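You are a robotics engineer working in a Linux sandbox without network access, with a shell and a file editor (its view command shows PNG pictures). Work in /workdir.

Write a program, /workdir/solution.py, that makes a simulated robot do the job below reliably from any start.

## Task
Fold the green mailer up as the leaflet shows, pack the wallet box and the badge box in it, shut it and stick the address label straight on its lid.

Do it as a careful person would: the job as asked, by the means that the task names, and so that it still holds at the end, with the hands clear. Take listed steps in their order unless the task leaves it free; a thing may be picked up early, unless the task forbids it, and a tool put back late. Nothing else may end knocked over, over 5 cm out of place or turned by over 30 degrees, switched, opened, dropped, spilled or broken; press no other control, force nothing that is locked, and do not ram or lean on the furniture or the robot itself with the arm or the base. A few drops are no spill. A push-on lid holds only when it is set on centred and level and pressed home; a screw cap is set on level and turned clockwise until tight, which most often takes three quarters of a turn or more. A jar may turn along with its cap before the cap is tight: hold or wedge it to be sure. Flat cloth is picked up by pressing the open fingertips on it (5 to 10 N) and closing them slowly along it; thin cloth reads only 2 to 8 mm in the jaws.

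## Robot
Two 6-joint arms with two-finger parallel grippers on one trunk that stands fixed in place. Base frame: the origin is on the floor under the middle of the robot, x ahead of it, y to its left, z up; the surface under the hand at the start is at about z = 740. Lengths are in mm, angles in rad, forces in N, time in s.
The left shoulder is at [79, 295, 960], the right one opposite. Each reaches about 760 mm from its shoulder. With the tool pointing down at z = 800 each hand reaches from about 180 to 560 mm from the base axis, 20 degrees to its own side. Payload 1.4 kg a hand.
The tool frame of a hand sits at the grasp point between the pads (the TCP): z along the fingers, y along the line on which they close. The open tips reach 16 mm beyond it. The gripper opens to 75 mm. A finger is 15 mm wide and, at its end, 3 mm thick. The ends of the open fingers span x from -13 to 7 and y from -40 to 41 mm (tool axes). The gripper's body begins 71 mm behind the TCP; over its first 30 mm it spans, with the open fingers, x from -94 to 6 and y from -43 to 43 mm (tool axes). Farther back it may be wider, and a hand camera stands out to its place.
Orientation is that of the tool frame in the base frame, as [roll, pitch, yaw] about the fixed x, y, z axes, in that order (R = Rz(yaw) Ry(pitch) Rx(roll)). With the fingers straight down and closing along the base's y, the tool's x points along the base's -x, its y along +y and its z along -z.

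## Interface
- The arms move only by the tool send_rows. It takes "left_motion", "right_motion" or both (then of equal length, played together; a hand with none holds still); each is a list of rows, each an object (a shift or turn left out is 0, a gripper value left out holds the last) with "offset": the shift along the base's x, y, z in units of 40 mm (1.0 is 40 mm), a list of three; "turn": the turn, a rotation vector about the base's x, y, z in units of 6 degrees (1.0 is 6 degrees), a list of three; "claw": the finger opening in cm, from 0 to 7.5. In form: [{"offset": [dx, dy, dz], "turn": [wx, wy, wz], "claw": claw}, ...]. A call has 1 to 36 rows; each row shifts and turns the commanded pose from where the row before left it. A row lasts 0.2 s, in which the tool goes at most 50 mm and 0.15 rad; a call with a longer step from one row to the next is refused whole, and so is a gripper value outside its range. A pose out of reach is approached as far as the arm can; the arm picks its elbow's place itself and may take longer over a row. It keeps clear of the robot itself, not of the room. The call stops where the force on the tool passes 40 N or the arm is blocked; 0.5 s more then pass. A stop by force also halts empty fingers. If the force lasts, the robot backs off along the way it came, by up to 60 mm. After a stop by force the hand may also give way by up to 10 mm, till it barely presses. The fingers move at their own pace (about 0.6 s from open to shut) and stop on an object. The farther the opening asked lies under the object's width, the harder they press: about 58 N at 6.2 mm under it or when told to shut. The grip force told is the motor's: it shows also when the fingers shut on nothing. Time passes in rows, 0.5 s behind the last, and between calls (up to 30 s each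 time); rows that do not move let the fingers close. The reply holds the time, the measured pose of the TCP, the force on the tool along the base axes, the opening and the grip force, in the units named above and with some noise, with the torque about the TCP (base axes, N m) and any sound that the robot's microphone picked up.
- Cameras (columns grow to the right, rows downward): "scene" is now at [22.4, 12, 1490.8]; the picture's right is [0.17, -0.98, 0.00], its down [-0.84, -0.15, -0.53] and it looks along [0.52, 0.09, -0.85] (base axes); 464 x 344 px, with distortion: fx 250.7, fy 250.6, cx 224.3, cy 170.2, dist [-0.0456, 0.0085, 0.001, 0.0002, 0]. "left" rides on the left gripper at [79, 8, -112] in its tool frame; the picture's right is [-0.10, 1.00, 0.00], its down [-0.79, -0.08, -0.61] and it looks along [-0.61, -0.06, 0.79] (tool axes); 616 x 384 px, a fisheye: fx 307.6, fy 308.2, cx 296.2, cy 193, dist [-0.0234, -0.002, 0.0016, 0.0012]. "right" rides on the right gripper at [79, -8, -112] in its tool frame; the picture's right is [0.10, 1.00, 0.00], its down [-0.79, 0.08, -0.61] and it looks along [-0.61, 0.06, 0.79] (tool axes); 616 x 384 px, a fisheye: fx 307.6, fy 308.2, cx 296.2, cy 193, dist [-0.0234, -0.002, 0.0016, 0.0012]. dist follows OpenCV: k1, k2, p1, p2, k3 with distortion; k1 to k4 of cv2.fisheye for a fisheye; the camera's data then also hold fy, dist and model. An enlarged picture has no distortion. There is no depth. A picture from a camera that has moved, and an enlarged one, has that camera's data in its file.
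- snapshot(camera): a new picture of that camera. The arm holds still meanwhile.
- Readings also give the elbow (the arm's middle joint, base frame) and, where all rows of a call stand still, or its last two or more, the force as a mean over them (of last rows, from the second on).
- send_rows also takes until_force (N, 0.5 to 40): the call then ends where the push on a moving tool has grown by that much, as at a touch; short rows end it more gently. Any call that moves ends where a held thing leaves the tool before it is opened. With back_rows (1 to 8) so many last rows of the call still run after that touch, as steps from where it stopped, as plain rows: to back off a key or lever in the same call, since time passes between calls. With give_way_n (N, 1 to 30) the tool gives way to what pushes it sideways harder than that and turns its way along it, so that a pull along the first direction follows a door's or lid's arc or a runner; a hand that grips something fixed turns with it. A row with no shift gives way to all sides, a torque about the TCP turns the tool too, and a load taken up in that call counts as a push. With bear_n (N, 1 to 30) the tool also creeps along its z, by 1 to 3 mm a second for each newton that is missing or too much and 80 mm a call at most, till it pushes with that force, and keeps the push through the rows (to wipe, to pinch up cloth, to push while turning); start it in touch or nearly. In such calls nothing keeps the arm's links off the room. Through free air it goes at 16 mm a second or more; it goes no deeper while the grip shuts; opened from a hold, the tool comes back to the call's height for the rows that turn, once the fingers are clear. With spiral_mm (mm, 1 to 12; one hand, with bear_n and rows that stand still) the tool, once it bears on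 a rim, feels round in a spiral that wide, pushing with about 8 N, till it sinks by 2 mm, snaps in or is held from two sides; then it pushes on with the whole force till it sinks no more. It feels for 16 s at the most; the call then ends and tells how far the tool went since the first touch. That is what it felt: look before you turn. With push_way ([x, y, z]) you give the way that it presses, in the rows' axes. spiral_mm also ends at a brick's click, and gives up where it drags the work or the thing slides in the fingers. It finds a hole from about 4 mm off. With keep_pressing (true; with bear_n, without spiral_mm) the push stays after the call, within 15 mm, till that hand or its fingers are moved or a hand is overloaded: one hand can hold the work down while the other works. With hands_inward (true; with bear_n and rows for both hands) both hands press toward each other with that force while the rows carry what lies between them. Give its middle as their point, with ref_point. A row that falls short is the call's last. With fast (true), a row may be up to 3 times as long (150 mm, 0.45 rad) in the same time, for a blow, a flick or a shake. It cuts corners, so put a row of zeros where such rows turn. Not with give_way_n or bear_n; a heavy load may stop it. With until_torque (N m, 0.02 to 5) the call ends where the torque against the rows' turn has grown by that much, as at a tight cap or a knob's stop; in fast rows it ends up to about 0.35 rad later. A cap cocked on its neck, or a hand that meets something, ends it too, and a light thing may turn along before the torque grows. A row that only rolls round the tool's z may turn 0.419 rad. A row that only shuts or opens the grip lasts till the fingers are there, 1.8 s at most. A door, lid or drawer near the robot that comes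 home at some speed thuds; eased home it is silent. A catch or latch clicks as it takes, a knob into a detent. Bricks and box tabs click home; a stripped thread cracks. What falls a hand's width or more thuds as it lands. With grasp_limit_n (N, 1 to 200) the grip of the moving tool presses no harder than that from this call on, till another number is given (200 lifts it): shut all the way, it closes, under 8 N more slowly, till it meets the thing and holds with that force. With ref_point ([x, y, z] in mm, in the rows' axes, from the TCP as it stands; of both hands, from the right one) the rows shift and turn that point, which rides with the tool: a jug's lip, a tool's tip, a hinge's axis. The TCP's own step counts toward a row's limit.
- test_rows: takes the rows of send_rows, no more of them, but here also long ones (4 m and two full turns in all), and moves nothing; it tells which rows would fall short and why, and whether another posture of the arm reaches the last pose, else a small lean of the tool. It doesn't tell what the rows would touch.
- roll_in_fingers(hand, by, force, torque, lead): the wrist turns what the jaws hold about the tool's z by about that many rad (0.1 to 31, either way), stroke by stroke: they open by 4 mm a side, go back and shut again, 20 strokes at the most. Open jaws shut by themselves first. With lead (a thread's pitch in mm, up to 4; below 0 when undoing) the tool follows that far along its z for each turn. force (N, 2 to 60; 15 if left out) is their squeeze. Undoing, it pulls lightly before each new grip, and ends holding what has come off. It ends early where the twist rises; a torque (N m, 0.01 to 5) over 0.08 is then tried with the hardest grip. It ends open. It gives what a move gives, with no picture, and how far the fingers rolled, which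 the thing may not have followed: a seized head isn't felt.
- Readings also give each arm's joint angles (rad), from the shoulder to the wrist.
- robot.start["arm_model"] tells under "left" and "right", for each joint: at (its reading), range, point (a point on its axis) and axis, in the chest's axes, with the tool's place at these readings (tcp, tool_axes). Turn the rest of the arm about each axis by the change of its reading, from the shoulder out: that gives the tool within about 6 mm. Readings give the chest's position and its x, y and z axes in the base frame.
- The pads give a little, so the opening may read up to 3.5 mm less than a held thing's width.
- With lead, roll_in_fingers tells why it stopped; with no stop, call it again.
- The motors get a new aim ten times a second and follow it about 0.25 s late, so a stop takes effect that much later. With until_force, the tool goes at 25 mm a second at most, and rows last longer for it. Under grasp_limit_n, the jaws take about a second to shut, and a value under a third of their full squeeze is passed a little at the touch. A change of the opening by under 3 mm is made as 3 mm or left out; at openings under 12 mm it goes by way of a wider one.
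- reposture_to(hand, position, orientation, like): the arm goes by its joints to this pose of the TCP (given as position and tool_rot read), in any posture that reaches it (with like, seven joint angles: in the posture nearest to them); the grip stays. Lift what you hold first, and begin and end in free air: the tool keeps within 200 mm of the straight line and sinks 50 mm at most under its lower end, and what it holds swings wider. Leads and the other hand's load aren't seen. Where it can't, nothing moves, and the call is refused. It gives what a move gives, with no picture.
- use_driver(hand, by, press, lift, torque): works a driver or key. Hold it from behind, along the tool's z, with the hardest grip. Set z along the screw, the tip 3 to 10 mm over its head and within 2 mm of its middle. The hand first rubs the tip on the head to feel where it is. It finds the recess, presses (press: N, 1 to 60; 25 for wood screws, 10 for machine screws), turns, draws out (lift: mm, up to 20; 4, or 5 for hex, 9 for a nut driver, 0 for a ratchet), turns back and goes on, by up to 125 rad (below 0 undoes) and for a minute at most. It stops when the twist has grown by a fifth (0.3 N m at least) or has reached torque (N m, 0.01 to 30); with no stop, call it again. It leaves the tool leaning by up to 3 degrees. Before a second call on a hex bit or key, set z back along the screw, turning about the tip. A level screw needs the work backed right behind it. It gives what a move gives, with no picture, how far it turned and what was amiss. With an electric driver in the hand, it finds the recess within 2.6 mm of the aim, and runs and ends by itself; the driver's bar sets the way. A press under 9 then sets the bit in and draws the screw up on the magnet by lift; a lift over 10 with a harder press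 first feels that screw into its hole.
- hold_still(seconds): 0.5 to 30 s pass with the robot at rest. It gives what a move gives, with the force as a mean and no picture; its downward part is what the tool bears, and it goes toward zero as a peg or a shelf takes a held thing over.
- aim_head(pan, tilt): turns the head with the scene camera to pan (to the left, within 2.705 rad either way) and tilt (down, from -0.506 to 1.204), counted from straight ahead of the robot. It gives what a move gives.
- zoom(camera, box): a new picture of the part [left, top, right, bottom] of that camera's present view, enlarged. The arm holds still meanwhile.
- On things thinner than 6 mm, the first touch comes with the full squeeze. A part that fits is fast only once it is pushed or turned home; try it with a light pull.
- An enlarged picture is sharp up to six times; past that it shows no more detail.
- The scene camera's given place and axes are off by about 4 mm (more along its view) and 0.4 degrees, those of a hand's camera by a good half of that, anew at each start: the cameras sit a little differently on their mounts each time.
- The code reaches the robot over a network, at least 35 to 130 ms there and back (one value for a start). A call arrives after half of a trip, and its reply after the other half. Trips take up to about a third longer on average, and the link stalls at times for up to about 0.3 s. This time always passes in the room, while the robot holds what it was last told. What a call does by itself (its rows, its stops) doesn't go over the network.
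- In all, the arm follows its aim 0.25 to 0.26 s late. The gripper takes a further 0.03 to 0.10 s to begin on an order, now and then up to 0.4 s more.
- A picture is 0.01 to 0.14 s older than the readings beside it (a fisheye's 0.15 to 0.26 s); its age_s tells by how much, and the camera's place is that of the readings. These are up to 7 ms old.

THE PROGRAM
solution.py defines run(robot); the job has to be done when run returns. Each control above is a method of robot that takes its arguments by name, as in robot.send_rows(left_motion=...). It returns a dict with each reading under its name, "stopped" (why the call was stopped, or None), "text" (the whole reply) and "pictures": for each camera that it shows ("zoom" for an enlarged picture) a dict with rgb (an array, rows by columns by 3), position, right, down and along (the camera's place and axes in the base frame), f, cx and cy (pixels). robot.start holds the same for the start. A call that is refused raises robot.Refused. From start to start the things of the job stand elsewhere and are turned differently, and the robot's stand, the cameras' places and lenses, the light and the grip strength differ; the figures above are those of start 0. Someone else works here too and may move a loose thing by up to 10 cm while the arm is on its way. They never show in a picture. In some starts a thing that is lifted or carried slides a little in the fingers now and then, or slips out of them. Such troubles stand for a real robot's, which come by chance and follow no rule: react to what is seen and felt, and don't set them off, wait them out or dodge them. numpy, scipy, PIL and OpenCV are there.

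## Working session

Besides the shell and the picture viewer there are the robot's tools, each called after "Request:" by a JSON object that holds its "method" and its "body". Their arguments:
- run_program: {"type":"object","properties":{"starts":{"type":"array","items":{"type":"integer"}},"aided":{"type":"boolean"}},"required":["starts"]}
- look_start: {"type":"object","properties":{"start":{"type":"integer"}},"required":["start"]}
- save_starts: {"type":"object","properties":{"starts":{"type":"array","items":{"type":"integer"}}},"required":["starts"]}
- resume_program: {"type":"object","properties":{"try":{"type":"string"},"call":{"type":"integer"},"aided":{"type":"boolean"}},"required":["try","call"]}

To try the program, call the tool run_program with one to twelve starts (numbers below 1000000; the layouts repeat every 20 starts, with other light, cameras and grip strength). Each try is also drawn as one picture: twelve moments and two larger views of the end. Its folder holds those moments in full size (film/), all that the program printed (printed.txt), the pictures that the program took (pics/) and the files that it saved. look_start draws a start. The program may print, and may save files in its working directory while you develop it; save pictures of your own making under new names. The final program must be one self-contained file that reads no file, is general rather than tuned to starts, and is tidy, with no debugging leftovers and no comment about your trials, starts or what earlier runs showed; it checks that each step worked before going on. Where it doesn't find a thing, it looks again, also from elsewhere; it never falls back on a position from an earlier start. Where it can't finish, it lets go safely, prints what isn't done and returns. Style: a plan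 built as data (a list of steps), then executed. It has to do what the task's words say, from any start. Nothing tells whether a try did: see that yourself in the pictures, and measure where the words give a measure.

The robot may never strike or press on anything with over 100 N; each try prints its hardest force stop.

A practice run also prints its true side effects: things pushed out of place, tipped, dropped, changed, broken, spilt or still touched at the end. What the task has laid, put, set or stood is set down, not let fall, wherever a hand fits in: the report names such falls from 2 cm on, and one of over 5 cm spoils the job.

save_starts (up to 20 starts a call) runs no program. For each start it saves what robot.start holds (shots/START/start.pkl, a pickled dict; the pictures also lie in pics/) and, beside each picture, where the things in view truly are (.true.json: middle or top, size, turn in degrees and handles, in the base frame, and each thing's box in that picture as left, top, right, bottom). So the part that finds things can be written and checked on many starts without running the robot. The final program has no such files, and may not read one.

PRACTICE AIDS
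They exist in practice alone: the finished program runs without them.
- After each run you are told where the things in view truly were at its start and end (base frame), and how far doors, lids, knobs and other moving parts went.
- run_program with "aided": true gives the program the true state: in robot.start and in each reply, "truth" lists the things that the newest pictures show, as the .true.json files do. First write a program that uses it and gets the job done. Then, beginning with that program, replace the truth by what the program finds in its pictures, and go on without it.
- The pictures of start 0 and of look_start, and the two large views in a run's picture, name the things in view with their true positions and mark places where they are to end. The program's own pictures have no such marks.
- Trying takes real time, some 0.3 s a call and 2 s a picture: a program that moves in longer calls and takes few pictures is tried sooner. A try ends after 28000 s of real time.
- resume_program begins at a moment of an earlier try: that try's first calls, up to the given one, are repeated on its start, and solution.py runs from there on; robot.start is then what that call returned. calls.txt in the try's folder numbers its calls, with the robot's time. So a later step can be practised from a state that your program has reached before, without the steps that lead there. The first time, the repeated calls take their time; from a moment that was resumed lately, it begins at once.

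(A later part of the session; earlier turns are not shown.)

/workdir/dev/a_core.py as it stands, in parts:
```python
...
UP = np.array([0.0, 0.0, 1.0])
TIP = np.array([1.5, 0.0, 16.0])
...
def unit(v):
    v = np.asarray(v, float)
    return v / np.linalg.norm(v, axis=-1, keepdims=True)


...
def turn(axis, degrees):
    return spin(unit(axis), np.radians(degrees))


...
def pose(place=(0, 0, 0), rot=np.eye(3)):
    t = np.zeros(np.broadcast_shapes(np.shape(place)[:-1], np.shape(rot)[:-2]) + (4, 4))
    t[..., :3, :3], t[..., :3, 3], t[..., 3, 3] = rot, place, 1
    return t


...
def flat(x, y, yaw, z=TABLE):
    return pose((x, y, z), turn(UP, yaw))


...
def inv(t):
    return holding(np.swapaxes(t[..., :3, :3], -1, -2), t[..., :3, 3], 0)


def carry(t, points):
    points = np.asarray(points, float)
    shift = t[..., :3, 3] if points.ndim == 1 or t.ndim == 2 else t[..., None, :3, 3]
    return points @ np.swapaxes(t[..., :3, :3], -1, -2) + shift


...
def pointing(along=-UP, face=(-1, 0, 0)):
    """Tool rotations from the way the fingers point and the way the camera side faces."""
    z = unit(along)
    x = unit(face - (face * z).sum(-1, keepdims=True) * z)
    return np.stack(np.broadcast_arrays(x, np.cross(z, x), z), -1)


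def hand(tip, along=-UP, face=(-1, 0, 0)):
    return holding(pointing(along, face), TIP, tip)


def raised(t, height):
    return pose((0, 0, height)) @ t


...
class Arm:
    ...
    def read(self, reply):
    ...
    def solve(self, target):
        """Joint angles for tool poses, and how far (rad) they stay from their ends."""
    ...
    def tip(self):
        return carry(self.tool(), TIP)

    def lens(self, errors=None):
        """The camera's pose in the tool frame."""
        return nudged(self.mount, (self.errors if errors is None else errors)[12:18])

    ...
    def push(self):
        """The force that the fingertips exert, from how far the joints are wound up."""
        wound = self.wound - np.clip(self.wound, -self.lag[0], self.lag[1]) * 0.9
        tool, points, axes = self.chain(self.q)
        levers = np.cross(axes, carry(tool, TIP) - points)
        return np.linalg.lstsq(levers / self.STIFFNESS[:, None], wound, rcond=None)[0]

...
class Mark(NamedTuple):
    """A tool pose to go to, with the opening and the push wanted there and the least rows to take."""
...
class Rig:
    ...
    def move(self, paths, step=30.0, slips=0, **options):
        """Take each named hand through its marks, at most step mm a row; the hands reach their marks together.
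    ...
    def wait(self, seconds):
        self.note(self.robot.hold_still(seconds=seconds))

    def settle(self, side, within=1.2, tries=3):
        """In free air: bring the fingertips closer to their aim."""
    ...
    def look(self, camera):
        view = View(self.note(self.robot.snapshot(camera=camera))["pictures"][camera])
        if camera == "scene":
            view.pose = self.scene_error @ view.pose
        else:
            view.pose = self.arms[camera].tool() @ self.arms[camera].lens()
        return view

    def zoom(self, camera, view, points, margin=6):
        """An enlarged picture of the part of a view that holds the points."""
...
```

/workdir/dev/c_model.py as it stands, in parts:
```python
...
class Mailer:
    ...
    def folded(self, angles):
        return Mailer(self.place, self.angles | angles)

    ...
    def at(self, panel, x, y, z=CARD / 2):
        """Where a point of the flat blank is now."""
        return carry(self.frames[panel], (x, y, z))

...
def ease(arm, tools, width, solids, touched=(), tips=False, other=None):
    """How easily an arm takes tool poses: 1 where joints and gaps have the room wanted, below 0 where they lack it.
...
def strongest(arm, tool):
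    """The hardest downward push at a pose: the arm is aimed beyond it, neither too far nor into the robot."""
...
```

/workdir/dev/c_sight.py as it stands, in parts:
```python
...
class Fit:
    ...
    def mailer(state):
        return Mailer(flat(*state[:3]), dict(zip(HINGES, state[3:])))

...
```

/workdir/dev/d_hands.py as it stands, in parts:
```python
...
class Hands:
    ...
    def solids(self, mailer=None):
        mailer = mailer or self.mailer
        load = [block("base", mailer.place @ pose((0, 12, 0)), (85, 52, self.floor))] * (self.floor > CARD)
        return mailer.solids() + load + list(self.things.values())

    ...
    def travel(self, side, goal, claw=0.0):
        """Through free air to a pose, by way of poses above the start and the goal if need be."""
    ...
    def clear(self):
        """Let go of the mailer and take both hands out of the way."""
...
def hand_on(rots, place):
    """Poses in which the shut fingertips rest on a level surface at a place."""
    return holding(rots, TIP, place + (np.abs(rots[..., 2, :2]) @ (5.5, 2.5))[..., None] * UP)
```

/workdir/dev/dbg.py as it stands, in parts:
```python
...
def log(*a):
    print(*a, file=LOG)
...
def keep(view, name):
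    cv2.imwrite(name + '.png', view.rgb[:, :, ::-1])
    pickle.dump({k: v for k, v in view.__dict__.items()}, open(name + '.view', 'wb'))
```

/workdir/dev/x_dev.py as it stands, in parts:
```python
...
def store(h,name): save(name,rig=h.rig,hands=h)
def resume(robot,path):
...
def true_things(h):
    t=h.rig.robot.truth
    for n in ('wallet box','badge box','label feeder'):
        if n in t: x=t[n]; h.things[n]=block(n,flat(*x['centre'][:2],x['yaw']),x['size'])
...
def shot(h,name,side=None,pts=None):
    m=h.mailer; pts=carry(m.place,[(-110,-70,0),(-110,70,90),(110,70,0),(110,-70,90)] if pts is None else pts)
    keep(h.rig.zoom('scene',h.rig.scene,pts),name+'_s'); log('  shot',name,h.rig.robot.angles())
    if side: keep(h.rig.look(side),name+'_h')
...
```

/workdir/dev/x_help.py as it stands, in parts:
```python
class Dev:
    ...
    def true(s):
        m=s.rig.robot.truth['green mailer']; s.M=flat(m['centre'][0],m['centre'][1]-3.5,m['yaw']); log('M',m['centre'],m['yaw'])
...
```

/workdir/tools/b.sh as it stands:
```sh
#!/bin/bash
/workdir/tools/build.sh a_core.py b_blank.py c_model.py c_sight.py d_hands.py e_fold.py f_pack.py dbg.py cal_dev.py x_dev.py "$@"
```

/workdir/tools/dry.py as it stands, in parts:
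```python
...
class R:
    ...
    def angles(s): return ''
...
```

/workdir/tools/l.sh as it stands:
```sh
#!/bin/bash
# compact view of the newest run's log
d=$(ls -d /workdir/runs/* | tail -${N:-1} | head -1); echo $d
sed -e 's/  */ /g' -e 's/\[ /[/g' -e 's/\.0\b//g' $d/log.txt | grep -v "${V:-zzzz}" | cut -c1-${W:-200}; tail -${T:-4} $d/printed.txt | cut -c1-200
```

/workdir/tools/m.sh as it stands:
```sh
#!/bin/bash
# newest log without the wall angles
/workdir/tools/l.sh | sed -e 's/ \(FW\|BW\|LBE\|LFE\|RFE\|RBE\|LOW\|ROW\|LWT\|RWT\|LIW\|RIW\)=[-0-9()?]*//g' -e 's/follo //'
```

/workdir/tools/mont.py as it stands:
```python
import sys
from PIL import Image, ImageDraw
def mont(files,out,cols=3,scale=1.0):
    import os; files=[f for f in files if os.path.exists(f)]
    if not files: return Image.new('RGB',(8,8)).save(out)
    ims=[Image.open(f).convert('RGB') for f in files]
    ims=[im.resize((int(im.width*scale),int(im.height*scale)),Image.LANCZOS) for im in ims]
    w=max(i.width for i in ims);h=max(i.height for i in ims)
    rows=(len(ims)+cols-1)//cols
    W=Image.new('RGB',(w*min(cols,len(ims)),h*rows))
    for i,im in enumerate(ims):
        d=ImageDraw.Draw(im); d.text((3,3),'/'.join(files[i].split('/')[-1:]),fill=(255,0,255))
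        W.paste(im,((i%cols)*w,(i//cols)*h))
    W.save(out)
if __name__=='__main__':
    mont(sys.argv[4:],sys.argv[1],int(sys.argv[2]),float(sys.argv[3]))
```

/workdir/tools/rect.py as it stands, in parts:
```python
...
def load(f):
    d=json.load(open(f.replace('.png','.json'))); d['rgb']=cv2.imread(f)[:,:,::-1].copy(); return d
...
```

Request:
{"method": "resume_program", "body": {"try": "078_start14", "call": 458, "aided": true}}

```text
start 14: the program crashed; ended at 1311 s after 11 calls; force stops 0; side effects: none; picture: runs/079_start14/film.png
truly, at the start (base frame, mm): green mailer middle [406.0, 57.0, 741.0], turned -88.0 degrees; wallet box middle [450.0, 349.0, 749.0], turned -94.0 degrees; green mailer inside top [410.0, 58.0, 743.0], turned -88.0 degrees; badge box middle [563.0, 351.0, 748.0], turned -160.0 degrees; address label middle [511.0, -311.0, 815.0], turned -75.0 degrees; green mailer right front ear middle [331.0, -48.0, 741.0], turned to -0.0 degrees (shut 90.0, open 0.0); green mailer front wall middle [326.0, 54.0, 741.0], turned to 0.0 degrees (shut 90.0, open 0.0); green mailer right outer wall middle [410.0, -56.0, 741.0], turned to -0.0 degrees (shut 90.0, open 0.0); green mailer right wall top middle [412.0, -88.0, 741.0], turned to -0.0 degrees (shut 90.0, open 0.0); green mailer right inner wall middle [413.0, -120.0, 741.0], turned to -0.0 degrees (shut 90.0, open 0.0); green mailer right back ear middle [490.0, -42.0, 741.0], turned to 0.0 degrees (shut 90.0, open 0.0); green mailer left front ear middle [323.0, 157.0, 741.0], turned to -0.0 degrees (shut 90.0, open 0.0); green mailer back wall middle [487.0, 60.0, 741.0], turned to -0.0 degrees (shut 90.0, open 0.0); green mailer left outer wall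 middle [402.0, 170.0, 741.0], turned to -0.0 degrees (shut 90.0, open 0.0); green mailer left wall top middle [401.0, 203.0, 741.0], turned to -0.0 degrees (shut 90.0, open 0.0); green mailer right lid wing middle [570.0, -30.0, 741.0], turned to 0.0 degrees (shut 90.0, open 0.0)
truly, at the end (base frame, mm): green mailer middle [444.0, 37.0, 741.0], turned -98.0 degrees; wallet box middle [458.0, 32.0, 752.0], turned -97.0 degrees; green mailer inside top [448.0, 36.0, 743.0], turned -98.0 degrees; badge box middle [461.0, 36.0, 769.0], turned 82.0 degrees; address label middle [511.0, -311.0, 815.0], turned -75.0 degrees; green mailer tuck flap middle [396.0, 43.0, 786.0], turned to 96.5 degrees (shut 90.0, open 0.0); green mailer front wall middle [393.0, 44.0, 771.0], turned to 89.4 degrees (shut 90.0, open 0.0); green mailer lid middle [445.0, 36.0, 807.0], turned to 82.2 degrees (shut 90.0, open 0.0); green mailer right front ear middle [405.0, -39.0, 770.0], turned to 89.4 degrees (shut 90.0, open 0.0); green mailer right lid wing middle [433.0, -35.0, 785.0], turned to 88.8 degrees (shut 90.0, open 0.0); green mailer right wall top middle [434.0, -43.0, 801.0], turned to 80.5 degrees (shut 90.0, open 0.0); green mailer right inner wall middle [434.0, -39.0, 773.0], turned to 98.7 degrees (shut 90.0, open 0.0); green mailer right outer wall middle [433.0, -46.0, 771.0], turned to 89.6 degrees (shut 90.0, open 0.0); green mailer left lid wing middle [452.0, 109.0, 785.0], turned to 88.7 degrees (shut 90.0, open 0.0); green mailer left wall top middle [455.0, 116.0, 800.0], turned to 94.3 degrees (shut 90.0, open 0.0); green mailer left inner wall middle [455.0, 112.0, 771.0], turned to 85.0 degrees (shut 90.0, open 0.0)
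truly, parts that move: green mailer right front ear turns from 90 (shut) to 0 (open) degrees: -0 at the start, -0 to 89.5 on the way, 89.4 at the end; green mailer front wall turns from 90 (shut) to 0 (open) degrees: 0 at the start, 0 to 89.5 on the way, 89.4 at the end; green mailer right outer wall turns from 90 (shut) to 0 (open) degrees: -0 at the start, -0 to 89.6 on the way, 89.6 at the end; green mailer right wall top turns from 90 (shut) to 0 (open) degrees: -0 at the start, -0 to 80.5 on the way, 80.5 at the end; green mailer right inner wall turns from 90 (shut) to 0 (open) degrees: -0 at the start, -0 to 98.7 on the way, 98.7 at the end; green mailer right back ear turns from 90 (shut) to 0 (open) degrees: 0 at the start, 0 to 0 on the way, 0 at the end; green mailer left front ear turns from 90 (shut) to 0 (open) degrees: -0 at the start, -0 to -0 on the way, -0 at the end; green mailer back wall turns from 90 (shut) to 0 (open) degrees: -0 at the start, -0 to 91.3 on the way, 91 at the end
Traceback (most recent call last):
  File "solution.py", line 1827, in run
    rig.move({'right':[Mark(down,force=-f*UP,rows=5)]},step=6); rig.wait(2); tell(f)
    ~~~~~~~~^^^^^^^^^^^^^^^^^^^^^^^^^^^^^^^^^^^^^^^^^^^^^^^^^^
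  File "solution.py", line 1757, in _logged
    try: _move(rig,g,step,**o)
         ~~~~~^^^^^^^^^^^^^^^^
  File "solution.py", line 392, in move
    raise Trouble("a move was " + reply["stopped"])
sol.Trouble: a move was stopped in row 5 (right hand): the arm was blocked (hand on something outside); the commanded pose is now the measured one
```

```bash
cd /workdir; W=600 tools/l.sh | grep -v ' run '
```

```text
/workdir/runs/079_start14
460 trave r 5,-48,104 m-5,11,3 f-3,1,-3 w0 FW=89 L=73 LIW=85 LLW=88 LWT=94 M=[435,33,741]-96 RFE=89 RIW=98 RLW=88 ROW=89 RWT=80 TF=101 t0
2 [1.2 2.3 -4.2] [-0.2 -47.9 65.1] FW=89.4 LLW=88.9 LWT=94.3 L=88 RLW=88.9 RWT=80.5 TF=91.5
5 [1. 1.8 -6.8] [0.3 -48.2 63.8] FW=89.4 LLW=88.9 LWT=94.3 L=88.1 RLW=88.9 RWT=80.5 TF=91.5
10 [1.1 1.7 -11.1] [1.7 -49.5 61. ] FW=89.4 LLW=88.9 LWT=94.3 L=88.1 RLW=88.9 RWT=80.5 TF=91.4
 ! 469 ['stopped in row 5 (right hand): the arm was blocked (hand on something outside); the commanded pose is now the measured one']
         ~~~~~^^^^^^^^^^^^^^^^
  File "solution.py", line 392, in move
    raise Trouble("a move was " + reply["stopped"])
sol.Trouble: a move was stopped in row 5 (right hand): the arm was blocked (hand on something outside); the commanded pose is now the measured one
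```

```bash
cd /workdir; cat > dev/e34.py <<'EOF'
def run(robot):
    h=resume(robot,'078_start14/lid'); rig=h.rig
    h.mailer=h.mailer.folded({'lid':73,'flap':101}); m=h.mailer
    def tell(tag):
        rig.look('scene'); log(tag,rig.arms['left'].push(),carry(inv(m.place),rig.arms['left'].tip()),' '.join(w for w in rig.robot.angles().split() if w.split('=')[0] in('L','TF','BW','FW','LLW','RLW')),rig.robot.truth['lid']['centre'],rig.robot.truth['tuck flap']['centre'])
    rot=m.place[:3,:3]@turn((1,0,0),8)@turn((0,1,0),-10)@pointing(face=(0,-1,0))
    up=hand_on(rot,m.at('lid',0,185,0)); down=hand_on(rot,m.at('base',0,-25,61))
    top=strongest(rig.arms['left'],down); log('strongest',top,rig.arms['left'].solve(down)[1])
    h.travel('left',raised(up,20),0)
    rig.move({'left':[up,Mark(down,force=-2*UP,rows=4)]},step=6); tell('2')
    for f in (5,10,20,min(30,top)):
        rig.move({'left':[Mark(down,force=-f*UP,rows=5)]},step=6); rig.wait(2); tell(f)
    rig.wait(25); log(rig.robot.last['text']); tell('held')
    rig.move({'left':[Mark(down,rows=6)]},step=6); tell('0')
    rig.move({'left':[raised(down,8)]},step=3); tell('up8')
    rig.move({'left':[raised(down,50)]},step=3); tell('up')
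    rig.wait(10); tell('later')
    h.clear(); shot(h,'end'); store(h,'end')
EOF
tools/b.sh e34.py
```

```text
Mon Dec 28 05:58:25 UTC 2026
```

Request:
{"method": "resume_program", "body": {"try": "078_start14", "call": 458, "aided": true}}

```text
start 14: the program ran to its end; ended at 1356 s after 27 calls; force stops 0; side effects: none; picture: runs/080_start14/film.png
truly, at the start (base frame, mm): green mailer middle [406.0, 57.0, 741.0], turned -88.0 degrees; wallet box middle [450.0, 349.0, 749.0], turned -94.0 degrees; green mailer inside top [410.0, 58.0, 743.0], turned -88.0 degrees; badge box middle [563.0, 351.0, 748.0], turned -160.0 degrees; address label middle [511.0, -311.0, 815.0], turned -75.0 degrees; green mailer right front ear middle [331.0, -48.0, 741.0], turned to -0.0 degrees (shut 90.0, open 0.0); green mailer front wall middle [326.0, 54.0, 741.0], turned to 0.0 degrees (shut 90.0, open 0.0); green mailer right outer wall middle [410.0, -56.0, 741.0], turned to -0.0 degrees (shut 90.0, open 0.0); green mailer right wall top middle [412.0, -88.0, 741.0], turned to -0.0 degrees (shut 90.0, open 0.0); green mailer right inner wall middle [413.0, -120.0, 741.0], turned to -0.0 degrees (shut 90.0, open 0.0); green mailer right back ear middle [490.0, -42.0, 741.0], turned to 0.0 degrees (shut 90.0, open 0.0); green mailer left front ear middle [323.0, 157.0, 741.0], turned to -0.0 degrees (shut 90.0, open 0.0); green mailer back wall middle [487.0, 60.0, 741.0], turned to -0.0 degrees (shut 90.0, open 0.0); green mailer left outer wall middle [402.0, 170.0, 741.0], turned to -0.0 degrees (shut 90.0, open 0.0); green mailer left wall top middle [401.0, 203.0, 741.0], turned to -0.0 degrees (shut 90.0, open 0.0); green mailer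 right lid wing middle [570.0, -30.0, 741.0], turned to 0.0 degrees (shut 90.0, open 0.0)
truly, at the end (base frame, mm): green mailer middle [435.0, 33.0, 741.0], turned -96.0 degrees; wallet box middle [449.0, 29.0, 752.0], turned -96.0 degrees; badge box middle [452.0, 33.0, 769.0], turned 83.0 degrees; address label middle [511.0, -311.0, 815.0], turned -75.0 degrees; label feeder middle [550.0, -301.0, 777.0], turned -75.0 degrees; green mailer left wall top middle [444.0, 113.0, 800.0], turned to 94.2 degrees (shut 90.0, open 0.0); green mailer left outer wall middle [444.0, 116.0, 771.0], turned to 89.6 degrees (shut 90.0, open 0.0); green mailer left inner wall middle [444.0, 109.0, 771.0], turned to 85.1 degrees (shut 90.0, open 0.0); green mailer left lid wing middle [444.0, 105.0, 777.0], turned to 89.0 degrees (shut 90.0, open 0.0); green mailer right wall top middle [426.0, -46.0, 801.0], turned to 80.5 degrees (shut 90.0, open 0.0); green mailer right front ear middle [397.0, -43.0, 770.0], turned to 89.4 degrees (shut 90.0, open 0.0); green mailer right outer wall middle [426.0, -50.0, 771.0], turned to 89.6 degrees (shut 90.0, open 0.0); green mailer right inner wall middle [427.0, -43.0, 773.0], turned to 98.7 degrees (shut 90.0, open 0.0); green mailer front wall middle [384.0, 39.0, 771.0], turned to 89.2 degrees (shut 90.0, open 0.0); green mailer right lid wing middle [428.0, -39.0, 777.0], turned to 89.0 degrees (shut 90.0, open 0.0); green mailer tuck flap middle [387.0, 39.0, 770.0], turned to 88.2 degrees (shut 90.0, open 0.0)
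truly, parts that move: green mailer right front ear turns from 90 (shut) to 0 (open) degrees: -0 at the start, -0 to 89.5 on the way, 89.4 at the end; green mailer front wall turns from 90 (shut) to 0 (open) degrees: 0 at the start, 0 to 89.3 on the way, 89.2 at the end; green mailer right outer wall turns from 90 (shut) to 0 (open) degrees: -0 at the start, -0 to 89.6 on the way, 89.6 at the end; green mailer right wall top turns from 90 (shut) to 0 (open) degrees: -0 at the start, -0 to 80.5 on the way, 80.5 at the end; green mailer right inner wall turns from 90 (shut) to 0 (open) degrees: -0 at the start, -0 to 98.7 on the way, 98.7 at the end; green mailer right back ear turns from 90 (shut) to 0 (open) degrees: 0 at the start, 0 to 0 on the way, 0 at the end; green mailer left front ear turns from 90 (shut) to 0 (open) degrees: -0 at the start, -0 to -0 on the way, -0 at the end; green mailer back wall turns from 90 (shut) to 0 (open) degrees: -0 at the start, -0 to 91.2 on the way, 91.2 at the end
```

```bash
cd /workdir; W=600 tools/l.sh | grep -v ' run '
```

```text
/workdir/runs/080_start14
strongest 29.219812408045236 0.8016494338161306
2 [-0.1 -0.2 -1.1] [1.8 -27.3 58.9] BW=91.2 FW=89.3 LLW=89 L=91.5 RLW=89 TF=88.1 [436, 33, 798] [387, 39, 770]
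5 [-0.3 -0.5 -4. ] [2.4 -27. 58.6] BW=91.2 FW=89.3 LLW=89 L=91.5 RLW=89 TF=88.1 [436, 33, 798] [387, 39, 770]
10 [-0.5 -0.5 -8.9] [1.9 -26.9 58. ] BW=91.2 FW=89.3 LLW=89 L=91.5 RLW=89 TF=88.1 [436, 33, 798] [387, 39, 770]
20 [-0.8 -0.3 -18.6] [-0.1 -26.4 56.7] BW=91.2 FW=89.2 LLW=89 L=91.5 RLW=89 TF=88.1 [436, 33, 798] [387, 39, 770]
29.219812408045236 [-1.2 0.3 -26.1] [-0.4 -31.1 50.9] BW=91.2 FW=89.2 LLW=89 L=91.5 RLW=89 TF=88.1 [436, 33, 798] [387, 39, 770]
clock: 1335.1
left_position: [406.1, 44.7, 805.1]
left_tool_rot: [-3.007, 0.079, 3.023]
left_contact_force: [1.2, 0, 28.6]
left_mean force: [1.21, -0.3, 28.9]
left_torque: [-0.05, 0.03, 0.03]
left_width: 0
left_finger_force: 44.4
left_joint angles: [0.559, 0.784, 0, 1.436, 0.794, 1.482, 0.44]
left_elbow: [235, 190.9, 1147]
right_position: [295.2, -407.6, 982.5]
right_tool_rot: [-3.107, 0.056, 3.056]
right_contact_force: [1.8, -0.8, 0.4]
right_mean force: [0.36, -0.03, -0.22]
right_torque: [-0.02, -0.04, -0.01]
right_width: 0
right_finger_force: 13.1
right_joint angles: [-0.37, 0.049, 0, 1.758, 1.271, 1.588, -0.284]
right_elbow: [90.9, -312.2, 1224.1]
chest position: [-0.4, 0, 960]
chest axes: [[1, 0, 0.0004], [0, 1, 0], [-0.0004, 0, 1]]
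head pan, tilt: [0.101, 1]
held [-1.3 0.4 -26. ] [-0.6 -31.2 50.6] BW=91.2 FW=89.2 LLW=89 L=91.5 RLW=89 TF=88.1 [435, 33, 798] [387, 39, 770]
0 [0.1 -0.2 -0.6] [0.7 -26.4 58.9] BW=91.2 FW=89.2 LLW=89 L=91.5 RLW=89 TF=88.1 [435, 33, 798] [387, 39, 770]
up8 [0.1 0.4 2.1] [2.3 -26.3 65.7] BW=91.2 FW=89.2 LLW=89 L=91.4 RLW=89 TF=88.2 [435, 33, 798] [387, 39, 770]
up [-0.1 0.6 2.4] [3.7 -25.4 106.5] BW=91.2 FW=89.2 LLW=89 L=91.4 RLW=89 TF=88.2 [435, 33, 798] [387, 39, 770]
later [-0.2 0.6 2.2] [5.2 -25.4 107.3] BW=91.2 FW=89.2 LLW=89 L=91.4 RLW=89 TF=88.2 [435, 33, 798] [387, 39, 770]
 shot end FW=89.2 LIW=85.1 LLW=89 LOW=89.6 LWT=94.2 RFE=89.4 RIW=98.7 RLW=89 ROW=89.6 RWT=80.5 TF=88.2 M=[435, 33, 741] -96 t0
saved end at call 485
```

```bash
cd /workdir; python3 - <<'EOF'
p='/workdir/dev/e34.py'; s=open(p).read()
i=s.index("    rig.move({'left':[up,Mark")
s=s[:i]+'''    for f,t in ((2,0),(8,0),(16,0),(28,0),(3,10),(3,30)):
        rig.move({'left':[up,Mark(down,force=-2*UP,rows=4),Mark(down,force=-f*UP,rows=3)]},step=8)
        if t: rig.wait(t)
        log(f,t,[w for w in rig.robot.angles().split() if w[:2]=='L='])
        rig.move({'left':[Mark(down,rows=3),raised(down,40)]},step=8); tell('up')
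    h.clear(); shot(h,'end'); store(h,'end')
'''
open(p,'w').write(s)
EOF
tools/b.sh e34.py
```

```text
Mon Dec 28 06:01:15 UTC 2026
```

Request:
{"method": "resume_program", "body": {"try": "078_start14", "call": 458, "aided": true}}

```text
start 14: the program ran to its end; ended at 1364 s after 23 calls; force stops 0; side effects: none; picture: runs/081_start14/film.png
truly, at the start (base frame, mm): green mailer middle [406.0, 57.0, 741.0], turned -88.0 degrees; wallet box middle [450.0, 349.0, 749.0], turned -94.0 degrees; green mailer inside top [410.0, 58.0, 743.0], turned -88.0 degrees; badge box middle [563.0, 351.0, 748.0], turned -160.0 degrees; address label middle [511.0, -311.0, 815.0], turned -75.0 degrees; green mailer right front ear middle [331.0, -48.0, 741.0], turned to -0.0 degrees (shut 90.0, open 0.0); green mailer front wall middle [326.0, 54.0, 741.0], turned to 0.0 degrees (shut 90.0, open 0.0); green mailer right outer wall middle [410.0, -56.0, 741.0], turned to -0.0 degrees (shut 90.0, open 0.0); green mailer right wall top middle [412.0, -88.0, 741.0], turned to -0.0 degrees (shut 90.0, open 0.0); green mailer right inner wall middle [413.0, -120.0, 741.0], turned to -0.0 degrees (shut 90.0, open 0.0); green mailer right back ear middle [490.0, -42.0, 741.0], turned to 0.0 degrees (shut 90.0, open 0.0); green mailer left front ear middle [323.0, 157.0, 741.0], turned to -0.0 degrees (shut 90.0, open 0.0); green mailer back wall middle [487.0, 60.0, 741.0], turned to -0.0 degrees (shut 90.0, open 0.0); green mailer left outer wall middle [402.0, 170.0, 741.0], turned to -0.0 degrees (shut 90.0, open 0.0); green mailer left wall top middle [401.0, 203.0, 741.0], turned to -0.0 degrees (shut 90.0, open 0.0); green mailer right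 lid wing middle [570.0, -30.0, 741.0], turned to 0.0 degrees (shut 90.0, open 0.0)
truly, at the end (base frame, mm): green mailer middle [435.0, 33.0, 741.0], turned -96.0 degrees; wallet box middle [449.0, 29.0, 752.0], turned -96.0 degrees; badge box middle [452.0, 33.0, 769.0], turned 83.0 degrees; address label middle [511.0, -311.0, 815.0], turned -75.0 degrees; label feeder middle [550.0, -301.0, 777.0], turned -75.0 degrees; green mailer left wall top middle [444.0, 113.0, 800.0], turned to 94.2 degrees (shut 90.0, open 0.0); green mailer left outer wall middle [444.0, 116.0, 771.0], turned to 89.6 degrees (shut 90.0, open 0.0); green mailer left inner wall middle [444.0, 109.0, 771.0], turned to 85.1 degrees (shut 90.0, open 0.0); green mailer left lid wing middle [444.0, 105.0, 777.0], turned to 89.0 degrees (shut 90.0, open 0.0); green mailer right wall top middle [426.0, -47.0, 801.0], turned to 80.5 degrees (shut 90.0, open 0.0); green mailer right front ear middle [397.0, -43.0, 770.0], turned to 89.4 degrees (shut 90.0, open 0.0); green mailer right outer wall middle [426.0, -50.0, 771.0], turned to 89.6 degrees (shut 90.0, open 0.0); green mailer front wall middle [384.0, 39.0, 771.0], turned to 89.3 degrees (shut 90.0, open 0.0); green mailer tuck flap middle [387.0, 39.0, 770.0], turned to 88.1 degrees (shut 90.0, open 0.0); green mailer right inner wall middle [427.0, -43.0, 773.0], turned to 98.7 degrees (shut 90.0, open 0.0); green mailer right lid wing middle [428.0, -39.0, 777.0], turned to 89.0 degrees (shut 90.0, open 0.0)
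truly, parts that move: green mailer right front ear turns from 90 (shut) to 0 (open) degrees: -0 at the start, -0 to 89.5 on the way, 89.4 at the end; green mailer front wall turns from 90 (shut) to 0 (open) degrees: 0 at the start, 0 to 89.3 on the way, 89.3 at the end; green mailer right outer wall turns from 90 (shut) to 0 (open) degrees: -0 at the start, -0 to 89.6 on the way, 89.6 at the end; green mailer right wall top turns from 90 (shut) to 0 (open) degrees: -0 at the start, -0 to 80.5 on the way, 80.5 at the end; green mailer right inner wall turns from 90 (shut) to 0 (open) degrees: -0 at the start, -0 to 98.7 on the way, 98.7 at the end; green mailer right back ear turns from 90 (shut) to 0 (open) degrees: 0 at the start, 0 to 0 on the way, 0 at the end; green mailer left front ear turns from 90 (shut) to 0 (open) degrees: -0 at the start, -0 to -0 on the way, -0 at the end; green mailer back wall turns from 90 (shut) to 0 (open) degrees: -0 at the start, -0 to 91.2 on the way, 91.2 at the end
```

```bash
cd /workdir; W=600 tools/l.sh | grep -v ' run '
```

```text
/workdir/runs/081_start14
strongest 29.219812408045236 0.8016494338161306
2 0 ['L=91']
up [-0.2 0.7 2.7] [2.2 -25.8 95.6] BW=91 FW=89.3 LLW=88.5 L=71.1 RLW=88.5 TF=102.9 [438, 33, 816] [389, 38, 805]
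8 0 ['L=91.5']
up [-0.3 0.6 2.1] [2.2 -25.1 97.4] BW=91.2 FW=89.3 LLW=89 L=91.2 RLW=89 TF=88.4 [436, 33, 798] [387, 39, 770]
16 0 ['L=91.5']
up [-0.1 0.6 2.4] [3. -25.3 96.6] BW=91.2 FW=89.3 LLW=89 L=91.3 RLW=89 TF=88.2 [436, 33, 798] [387, 39, 770]
28 0 ['L=91.5']
up [-0.2 0.7 2.5] [2.3 -25.3 96.4] BW=91.2 FW=89.2 LLW=89 L=91.3 RLW=89 TF=88.3 [436, 33, 798] [387, 39, 770]
3 10 ['L=91.5']
up [-0.1 0.6 2.1] [4.3 -25.9 97.4] BW=91.2 FW=89.3 LLW=89 L=91.4 RLW=89 TF=88.1 [436, 33, 798] [387, 39, 770]
3 30 ['L=91.5']
up [-0.1 0.7 2.6] [4.5 -25.4 96.5] BW=91.2 FW=89.3 LLW=89 L=91.5 RLW=89 TF=88.1 [436, 33, 798] [387, 39, 770]
 shot end FW=89.3 LIW=85.1 LLW=89 LOW=89.6 LWT=94.2 RFE=89.4 RIW=98.7 RLW=89 ROW=89.6 RWT=80.5 TF=88.1 M=[435, 33, 741] -96 t0
saved end at call 481
```

```bash
cd /workdir
cat > dev/e35.py <<'EOF'
def cam_pose(arm,target,look,dist,up=UP):
    """tool pose whose camera looks along look at target"""
    z=unit(look); x=unit(np.cross(z,up)); cam=pose(target-z*dist,np.column_stack([x,np.cross(z,x),z]))
    return cam@inv(arm.lens())
def run(robot):
    h=resume(robot,'081_start14/end'); rig=h.rig
    h.mailer=h.mailer.folded({'lid':91,'flap':89}); true_things(h)
    t=rig.robot.truth['address label']; L=flat(*t['centre'][:2],t['yaw'],815)
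    sc=rig.look('scene'); keep(rig.zoom('scene',sc,carry(L,[(-70,-70,0),(70,-70,-75),(-70,110,0),(70,110,0),(-70,-70,-75)])),'s')
    arm=rig.arms['right']
    for i,(look,dist) in enumerate((((0,0.5,-1),200),((0,1,-0.45),190),((-0.8,0.9,-0.5),200))):
        tool=cam_pose(arm,carry(L,(0,-10,0)),L[:3,:3]@look,dist); log(arm.solve(tool)[1],carry(inv(L)@tool,TIP))
        if arm.solve(tool)[1]<0.05 or carry(tool,TIP)[2]<760: continue
        h.travel('right',tool,60); v=rig.look('right'); keep(v,f'v{i}')
        keep(rig.zoom('right',v,carry(L,[(-45,-60,0),(45,-60,-20),(-45,60,0),(45,60,0)])),f'z{i}')
    h.clear()
EOF
tools/b.sh e35.py
```

```text
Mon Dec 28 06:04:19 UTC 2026
```

Request:
{"method": "resume_program", "body": {"try": "081_start14", "call": 481, "aided": true}}

```text
start 14: the program ran to its end; ended at 1364 s after 2 calls; force stops 0; side effects: none; picture: runs/082_start14/film.png
truly, at the start (base frame, mm): green mailer middle [406.0, 57.0, 741.0], turned -88.0 degrees; wallet box middle [450.0, 349.0, 749.0], turned -94.0 degrees; green mailer inside top [410.0, 58.0, 743.0], turned -88.0 degrees; badge box middle [563.0, 351.0, 748.0], turned -160.0 degrees; address label middle [511.0, -311.0, 815.0], turned -75.0 degrees; green mailer right front ear middle [331.0, -48.0, 741.0], turned to -0.0 degrees (shut 90.0, open 0.0); green mailer front wall middle [326.0, 54.0, 741.0], turned to 0.0 degrees (shut 90.0, open 0.0); green mailer right outer wall middle [410.0, -56.0, 741.0], turned to -0.0 degrees (shut 90.0, open 0.0); green mailer right wall top middle [412.0, -88.0, 741.0], turned to -0.0 degrees (shut 90.0, open 0.0); green mailer right inner wall middle [413.0, -120.0, 741.0], turned to -0.0 degrees (shut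 90.0, open 0.0); green mailer right back ear middle [490.0, -42.0, 741.0], turned to 0.0 degrees (shut 90.0, open 0.0); green mailer left front ear middle [323.0, 157.0, 741.0], turned to -0.0 degrees (shut 90.0, open 0.0); green mailer back wall middle [487.0, 60.0, 741.0], turned to -0.0 degrees (shut 90.0, open 0.0); green mailer left outer wall middle [402.0, 170.0, 741.0], turned to -0.0 degrees (shut 90.0, open 0.0); green mailer left wall top middle [401.0, 203.0, 741.0], turned to -0.0 degrees (shut 90.0, open 0.0); green mailer right lid wing middle [570.0, -30.0, 741.0], turned to 0.0 degrees (shut 90.0, open 0.0)
truly, at the end (base frame, mm): wallet box middle [449.0, 29.0, 752.0], turned -96.0 degrees; badge box middle [452.0, 33.0, 769.0], turned 83.0 degrees; address label middle [511.0, -311.0, 815.0], turned -75.0 degrees; label feeder middle [550.0, -301.0, 777.0], turned -75.0 degrees; green mailer left wall top middle [444.0, 113.0, 800.0], turned to 94.2 degrees (shut 90.0, open 0.0); green mailer left outer wall middle [444.0, 116.0, 771.0], turned to 89.6 degrees (shut 90.0, open 0.0); green mailer left inner wall middle [444.0, 109.0, 771.0], turned to 85.1 degrees (shut 90.0, open 0.0); green mailer left lid wing middle [444.0, 105.0, 777.0], turned to 89.0 degrees (shut 90.0, open 0.0); green mailer right wall top middle [426.0, -47.0, 801.0], turned to 80.5 degrees (shut 90.0, open 0.0); green mailer right outer wall middle [426.0, -50.0, 771.0], turned to 89.6 degrees (shut 90.0, open 0.0); green mailer front wall middle [384.0, 39.0, 771.0], turned to 89.3 degrees (shut 90.0, open 0.0); green mailer tuck flap middle [387.0, 39.0, 770.0], turned to 88.1 degrees (shut 90.0, open 0.0); green mailer lid middle [436.0, 33.0, 798.0], turned to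 91.5 degrees (shut 90.0, open 0.0)
truly, parts that move: green mailer right front ear turns from 90 (shut) to 0 (open) degrees: -0 at the start, -0 to 89.4 on the way, 89.4 at the end; green mailer front wall turns from 90 (shut) to 0 (open) degrees: 0 at the start, 0 to 89.3 on the way, 89.3 at the end; green mailer right outer wall turns from 90 (shut) to 0 (open) degrees: -0 at the start, -0 to 89.6 on the way, 89.6 at the end; green mailer right wall top turns from 90 (shut) to 0 (open) degrees: -0 at the start, -0 to 80.5 on the way, 80.5 at the end; green mailer right inner wall turns from 90 (shut) to 0 (open) degrees: -0 at the start, -0 to 98.7 on the way, 98.7 at the end; green mailer right back ear turns from 90 (shut) to 0 (open) degrees: 0 at the start, 0 to 0 on the way, 0 at the end; green mailer left front ear turns from 90 (shut) to 0 (open) degrees: -0 at the start, -0 to -0 on the way, -0 at the end; green mailer back wall turns from 90 (shut) to 0 (open) degrees: -0 at the start, -0 to -0 on the way, -0 at the end
```

```bash
cd /workdir; tools/l.sh; python3 tools/mont.py /tmp/m.png 3 1.3 runs/082_start14/s.png runs/082_start14/z*.png runs/082_start14/v[01].png
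```

```text
/workdir/runs/082_start14
-0.9529498209229152 [0.3 -17.8 52.1]
-0.9395581008142815 [0.3 -39.9 31.3]
-1.2946368117206843 [26.8 -39.7 34.2]
```

View /tmp/m.png

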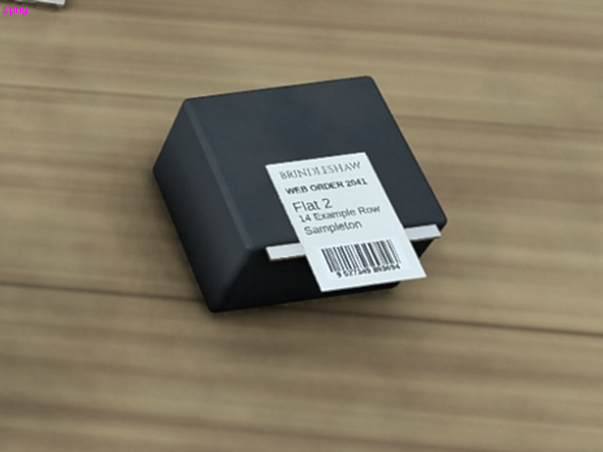

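```bash
cd /workdir; cat tools/env.py; cat > /tmp/lab.py <<'EOF'
import json,glob
TR={}
for n in range(20):
    d=json.load(open(glob.glob(f'/workdir/shots/{n}/pics/*scene.true.json')[0])); TR[n]={t['name']:t for t in (d if isinstance(d,list) else d['things'])}
    for f in glob.glob(f'/workdir/shots/{n}/pics/*.true.json'):
        d=json.load(open(f))
        for t in (d if isinstance(d,list) else d['things']): TR[n].setdefault(t['name'],t)
EOF
python3 tools/dry.py '
exec(open("/tmp/lab.py").read())
for n in range(20):
    t=TR[n]; l=t.get("address label"); g=lambda k:(t[k]["centre"][:2],t[k]["yaw"]) if k in t else None
    st=pickle.load(open(f"/workdir/shots/{n}/start.pkl","rb"))
    if not l: print(n,"no label"); continue
    L=flat(*l["centre"][:2],l["yaw"],815); feeder=block("feeder",L@pose((0,40,-75)),(120,118,75))
    out=[]
    for side in ("right",):
      arm=Arm(st,side)
      for az in (-90,-60,-30,0,30,60,90):
        best=[]
        for p in (5,20,35):
            f=turn(UP,az)@(0,np.cos(np.radians(p)),-np.sin(np.radians(p)))
            tools=np.array([L@hand((0,-30,0),f,s*np.cross(f,UP)) for s in (1,-1)])
            tools=np.stack([tools,tools@pose((0,0,-35)),raised(tools,40)],1)
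            best.append(ease(arm,tools,16,[feeder],tips=True).min(1).max())
        out.append("".join(str(int(np.clip(b*6,0,9))) if b>0 else "." for b in best))
    print(n,l["centre"][:2],l["yaw"]," ".join(out),"| M",g("green mailer"),"W",g("wallet box"),"B",g("badge box"))
' | sed 's/\.0\b//g'
```

```text
import os,sys,pickle,json,time
_cwd=os.getcwd(); os.chdir('/tmp')
exec(open('/workdir/solution.py').read())
os.chdir(_cwd)
def loadview(f):
    v=View.__new__(View); v.__dict__.update(pickle.load(open(f,'rb'))); return v
def picview(f):
    d=json.load(open(f.replace('.png','.json'))); d['rgb']=cv2.imread(f)[:,:,::-1].copy(); return View(d)Traceback (most recent call last):
  File "/workdir/tools/dry.py", line 64, in <module>
    exec(sys.argv[1])
    ~~~~^^^^^^^^^^^^^
  File "<string>", line 10, in <module>
  File "<string>", line 142, in __init__
  File "<string>", line 266, in restart
  File "/workdir/tools/dry.py", line 15, in <lambda>
    Arm.tool=lambda a:a.aim
                      ^^^^^
AttributeError: 'Arm' object has no attribute 'aim'
```

```bash
cd /workdir; python3 tools/dry.py '
exec(open("/tmp/lab.py").read())
for n in range(20):
    t=TR[n]; l=t.get("address label"); g=lambda k:(*t[k]["centre"][:2],t[k]["yaw"]) if k in t else None
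    if not l: print(n,"no label"); continue
    L=flat(*l["centre"][:2],l["yaw"],815); feeder=block("feeder",L@pose((0,40,-75)),(120,118,75))
    out=[]
    for side in ("right",):
      arm=rig.arms[side]
      for az in (-90,-60,-30,0,30,60,90):
        best=[]
        for p in (5,20,35):
            f=turn(UP,az)@(0,np.cos(np.radians(p)),-np.sin(np.radians(p)))
            tools=np.array([L@hand((0,-30,0),f,s*np.cross(f,UP)) for s in (1,-1)])
            tools=np.stack([tools,tools@pose((0,0,-35)),raised(tools,40)],1)
            best.append(ease(arm,tools,16,[feeder],tips=True).min(1).max())
        out.append("".join(str(int(np.clip(b*6,0,9))) if b>0 else "." for b in best))
    print(n,l["centre"][:2],l["yaw"]," ".join(out),"| M",g("green mailer"),"W",g("wallet box"),"B",g("badge box"))
' | sed -e 's/\.0\b//g' -e 's/, /,/g'; cp /tmp/lab.py tools/lab.py
```

```text
0 [433,-249] -88 ... ..2 .99 ..3 .39 ..2 ... | M (420,78,-69) W (583,266,-171) B (429,450,-175)
1 [452,-255] -61 ... ..2 ..5 .79 199 ..2 ... | M (314,115,-77) W (412,325,123) B (558,371,-84)
2 [243,-499] -51 ... ... 110 .15 ... ... ... | M (255,-146,-81) W (357,123,59) B (496,209,-73)
3 [512,-269] -122 ... ... .99 099 .29 .06 ... | M (290,157,-114) W (346,336,-107) B (511,352,-122)
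4 [368,-330] -119 ... ..2 126 . ... . 1.. | M (284,62,-70) W (232,290,-177) B (345,283,-5)
5 [329,-351] -79 0.. ... ... ... ... .12 ..1 | M (334,62,-57) W (323,293,141) B (627,306,-71)
6 [499,-291] -106 ... ..2 499 .79 .29 ..2 ... | M (367,-3,-54) W (578,182,-16) B (296,269,-9)
7 [529,-138] -94 ... ... 399 .99 .59 .22 ... | M (311,195,-82) W (584,301,-42) B (470,484,48)
8 [551,-137] -67 ... 0.2 .99 .79 399 ..2 ... | M (450,162,-56) W (477,414,73) B (601,297,120)
9 [446,-307] -52 ... ..2 ..6 .99 .89 ... ... | M (286,32,-118) W (440,195,-117) B (556,253,-90)
10 [536,-343] -79 ... ..2 .69 .99 699 ..2 ... | M (395,98,-80) W (462,361,-114) B (577,192,124)
11 [551,-385] -122 ... ... 499 .99 .69 .12 ... | M (314,54,-83) W (418,272,104) B (516,305,-37)
12 [628,-310] -73 ... 102 .99 099 899 ... ... | M (448,3,-117) W (444,290,-51) B (615,301,-106)
13 [316,-344] -80 0.. ... ... ... ... ... ..2 | M (303,-37,-111) W (372,220,-3) B (234,401,-9)
14 [511,-311] -75 ... ..2 .49 .79 599 ..2 ... | M (406,57,-88) W (450,349,-94) B (563,351,-160)
15 [389,-404] -69 ... ..2 ..1 .06 .99 ... ... | M (342,-30,-109) W (243,250,-151) B (469,300,67)
16 [406,-373] -111 ... 1.2 .99 ..1 ..6 ..2 ... | M (437,49,-114) W (462,264,-164) B (647,156,110)
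17 [489,-280] -124 ... ... .99 .99 .09 ..6 ... | M (338,-30,-52) W (487,214,-63) B (380,363,32)
18 [407,-346] -126 ... ..2 199 .69 ... ..2 ... | M (297,59,-92) W (376,331,87) B (503,321,59)
19 [399,-271] -119 ... . 199 .49 . ..2 ... | M (259,60,-118) W (283,255,-180) B (442,365,154)
```

```bash
cd /workdir; cat > dev/e36.py <<'EOF'
def lab(h,tag,side='right'):
    rig=h.rig; a=rig.arms[side]; p=carry(a.tool(),(0,0,40))
    z=rig.zoom('scene',rig.scene,p+np.array([(-55,-65,0),(55,65,0),(-55,65,-30),(55,-65,0)])); keep(z,tag)
    t=rig.robot.truth['address label']; log(tag,t['centre'],t['yaw'],t['tilt'],t['foot_top_z'],t['size'],'tip',a.tip(),'push',a.push(),a.width)
def run(robot):
    h=resume(robot,'081_start14/end'); rig=h.rig
    h.mailer=h.mailer.folded({'lid':91,'flap':89}); true_things(h)
    t=rig.robot.truth['address label']; L=flat(t['centre'][0],t['centre'][1]-3,t['yaw'],815)
    arm=rig.arms['right']; p=20
    f=turn((1,0,0),-p)@turn(UP,15)@(0,1,0); n=turn((1,0,0),-p)@UP
    tools=np.array([L@hand((0,-28.5,0),f,s*np.cross(f,n)) for s in (1,-1)])
    sc=ease(arm,tools,20,h.solids(),tips=True); log(sc); g=tools[sc.argmax()]
    back=pose(L[:3,:3]@(0,-35,0))@g
    h.travel('right',back,26); rig.settle('right',2,2); lab(h,'a'); keep(rig.look('right'),'a_h')
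    rig.move({'right':[g]},step=8); rig.settle('right',2,2); lab(h,'b'); keep(rig.look('right'),'b_h')
    rig.move({'right':[Mark(g,0,rows=6)]},grasp_limit_n=15); lab(h,'c'); keep(rig.look('right'),'c_h')
    for i,z in enumerate((15,35,70)):
        rig.move({'right':[pose(L[:3,:3]@(0,0.27*z,z))@g]},step=5,slips=1); lab(h,f'd{i}'); keep(rig.look('right'),f'd{i}_h')
    store(h,'held')
EOF
tools/b.sh e36.py
```

```text
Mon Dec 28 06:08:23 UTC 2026
```

Request:
{"method": "resume_program", "body": {"try": "081_start14", "call": 481, "aided": true}}

```text
start 14: the program ran to its end; ended at 1382 s after 19 calls; force stops 0; side effects: order label is still touched; picture: runs/083_start14/film.png
truly, at the start (base frame, mm): green mailer middle [406.0, 57.0, 741.0], turned -88.0 degrees; wallet box middle [450.0, 349.0, 749.0], turned -94.0 degrees; green mailer inside top [410.0, 58.0, 743.0], turned -88.0 degrees; badge box middle [563.0, 351.0, 748.0], turned -160.0 degrees; address label middle [511.0, -311.0, 815.0], turned -75.0 degrees; green mailer right front ear middle [331.0, -48.0, 741.0], turned to -0.0 degrees (shut 90.0, open 0.0); green mailer front wall middle [326.0, 54.0, 741.0], turned to 0.0 degrees (shut 90.0, open 0.0); green mailer right outer wall middle [410.0, -56.0, 741.0], turned to -0.0 degrees (shut 90.0, open 0.0); green mailer right wall top middle [412.0, -88.0, 741.0], turned to -0.0 degrees (shut 90.0, open 0.0); green mailer right inner wall middle [413.0, -120.0, 741.0], turned to -0.0 degrees (shut 90.0, open 0.0); green mailer right back ear middle [490.0, -42.0, 741.0], turned to 0.0 degrees (shut 90.0, open 0.0); green mailer left front ear middle [323.0, 157.0, 741.0], turned to -0.0 degrees (shut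 90.0, open 0.0); green mailer back wall middle [487.0, 60.0, 741.0], turned to -0.0 degrees (shut 90.0, open 0.0); green mailer left outer wall middle [402.0, 170.0, 741.0], turned to -0.0 degrees (shut 90.0, open 0.0); green mailer left wall top middle [401.0, 203.0, 741.0], turned to -0.0 degrees (shut 90.0, open 0.0); green mailer right lid wing middle [570.0, -30.0, 741.0], turned to 0.0 degrees (shut 90.0, open 0.0)
truly, at the end (base frame, mm): address label middle [530.0, -307.0, 875.0], turned -76.0 degrees; label feeder middle [550.0, -301.0, 777.0], turned -75.0 degrees; green mailer right wall top middle [426.0, -47.0, 801.0], turned to 80.5 degrees (shut 90.0, open 0.0); green mailer right outer wall middle [426.0, -50.0, 771.0], turned to 89.6 degrees (shut 90.0, open 0.0); green mailer right inner wall middle [427.0, -43.0, 773.0], turned to 98.7 degrees (shut 90.0, open 0.0); green mailer lid middle [436.0, 33.0, 798.0], turned to 91.5 degrees (shut 90.0, open 0.0); green mailer left wall top middle [444.0, 113.0, 800.0], turned to 94.2 degrees (shut 90.0, open 0.0); green mailer left outer wall middle [444.0, 116.0, 771.0], turned to 89.6 degrees (shut 90.0, open 0.0); green mailer tuck flap middle [387.0, 39.0, 770.0], turned to 88.1 degrees (shut 90.0, open 0.0); green mailer front wall middle [384.0, 39.0, 771.0], turned to 89.3 degrees (shut 90.0, open 0.0); green mailer left lid wing middle [444.0, 105.0, 777.0], turned to 89.0 degrees (shut 90.0, open 0.0); hanger bar middle [525.0, -696.0, 746.0], turned 180.0 degrees
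truly, parts that move: green mailer right front ear turns from 90 (shut) to 0 (open) degrees: -0 at the start, -0 to 89.4 on the way, 89.4 at the end; green mailer front wall turns from 90 (shut) to 0 (open) degrees: 0 at the start, 0 to 89.3 on the way, 89.3 at the end; green mailer right outer wall turns from 90 (shut) to 0 (open) degrees: -0 at the start, -0 to 89.6 on the way, 89.6 at the end; green mailer right wall top turns from 90 (shut) to 0 (open) degrees: -0 at the start, -0 to 80.5 on the way, 80.5 at the end; green mailer right inner wall turns from 90 (shut) to 0 (open) degrees: -0 at the start, -0 to 98.7 on the way, 98.7 at the end; green mailer right back ear turns from 90 (shut) to 0 (open) degrees: 0 at the start, 0 to 0 on the way, 0 at the end; green mailer left front ear turns from 90 (shut) to 0 (open) degrees: -0 at the start, -0 to -0 on the way, -0 at the end; green mailer back wall turns from 90 (shut) to 0 (open) degrees: -0 at the start, -0 to 91.2 on the way, 91.2 at the end
```

```bash
cd /workdir; tools/m.sh | grep -v ' run r'; d=runs/083_start14; python3 tools/mont.py /tmp/m.png 4 0.95 $d/b.png $d/c.png $d/d1.png $d/d2.png $d/b_h.png $d/c_h.png $d/d1_h.png $d/d2_h.png
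```

```text
/workdir/runs/083_start14
[1.2 1.5]
a [511, -311, 815] -75 0 [814, 816] [60, 85, 0] tip [449.7 -329.6 815.9] push [-0.1 -0.3 0.3] 26.1
486 settl r 342,88,73 m1,1,2 f-1,1,-1 w26 
b [511, -311, 815] -75 0 [814, 816] [60, 85, 0] tip [483. -320.6 813.4] push [0.7 0.7 -0.8] 26.1
c [512, -311, 820] -75 0 [815, 825] [60, 85, 0] tip [483.3 -320.3 816.6] push [1.5 0.9 -1.6] 0.3
d0 [514, -309, 826] -76 22 [815, 837] [60, 85, 0] tip [485. -317.4 827.4] push [0.5 0.3 -0.2] 0.3
d1 [523, -311, 840] -76 27 [822, 858] [60, 85, 0] tip [497.6 -317.8 850.1] push [-0.5 -0.3 0. ] 0.3
d2 [530, -307, 875] -76 27 [857, 893] [60, 85, 0] tip [504.7 -314.7 884.5] push [-0.2 -0.2 0.1] 0.3
saved held at call 500
```

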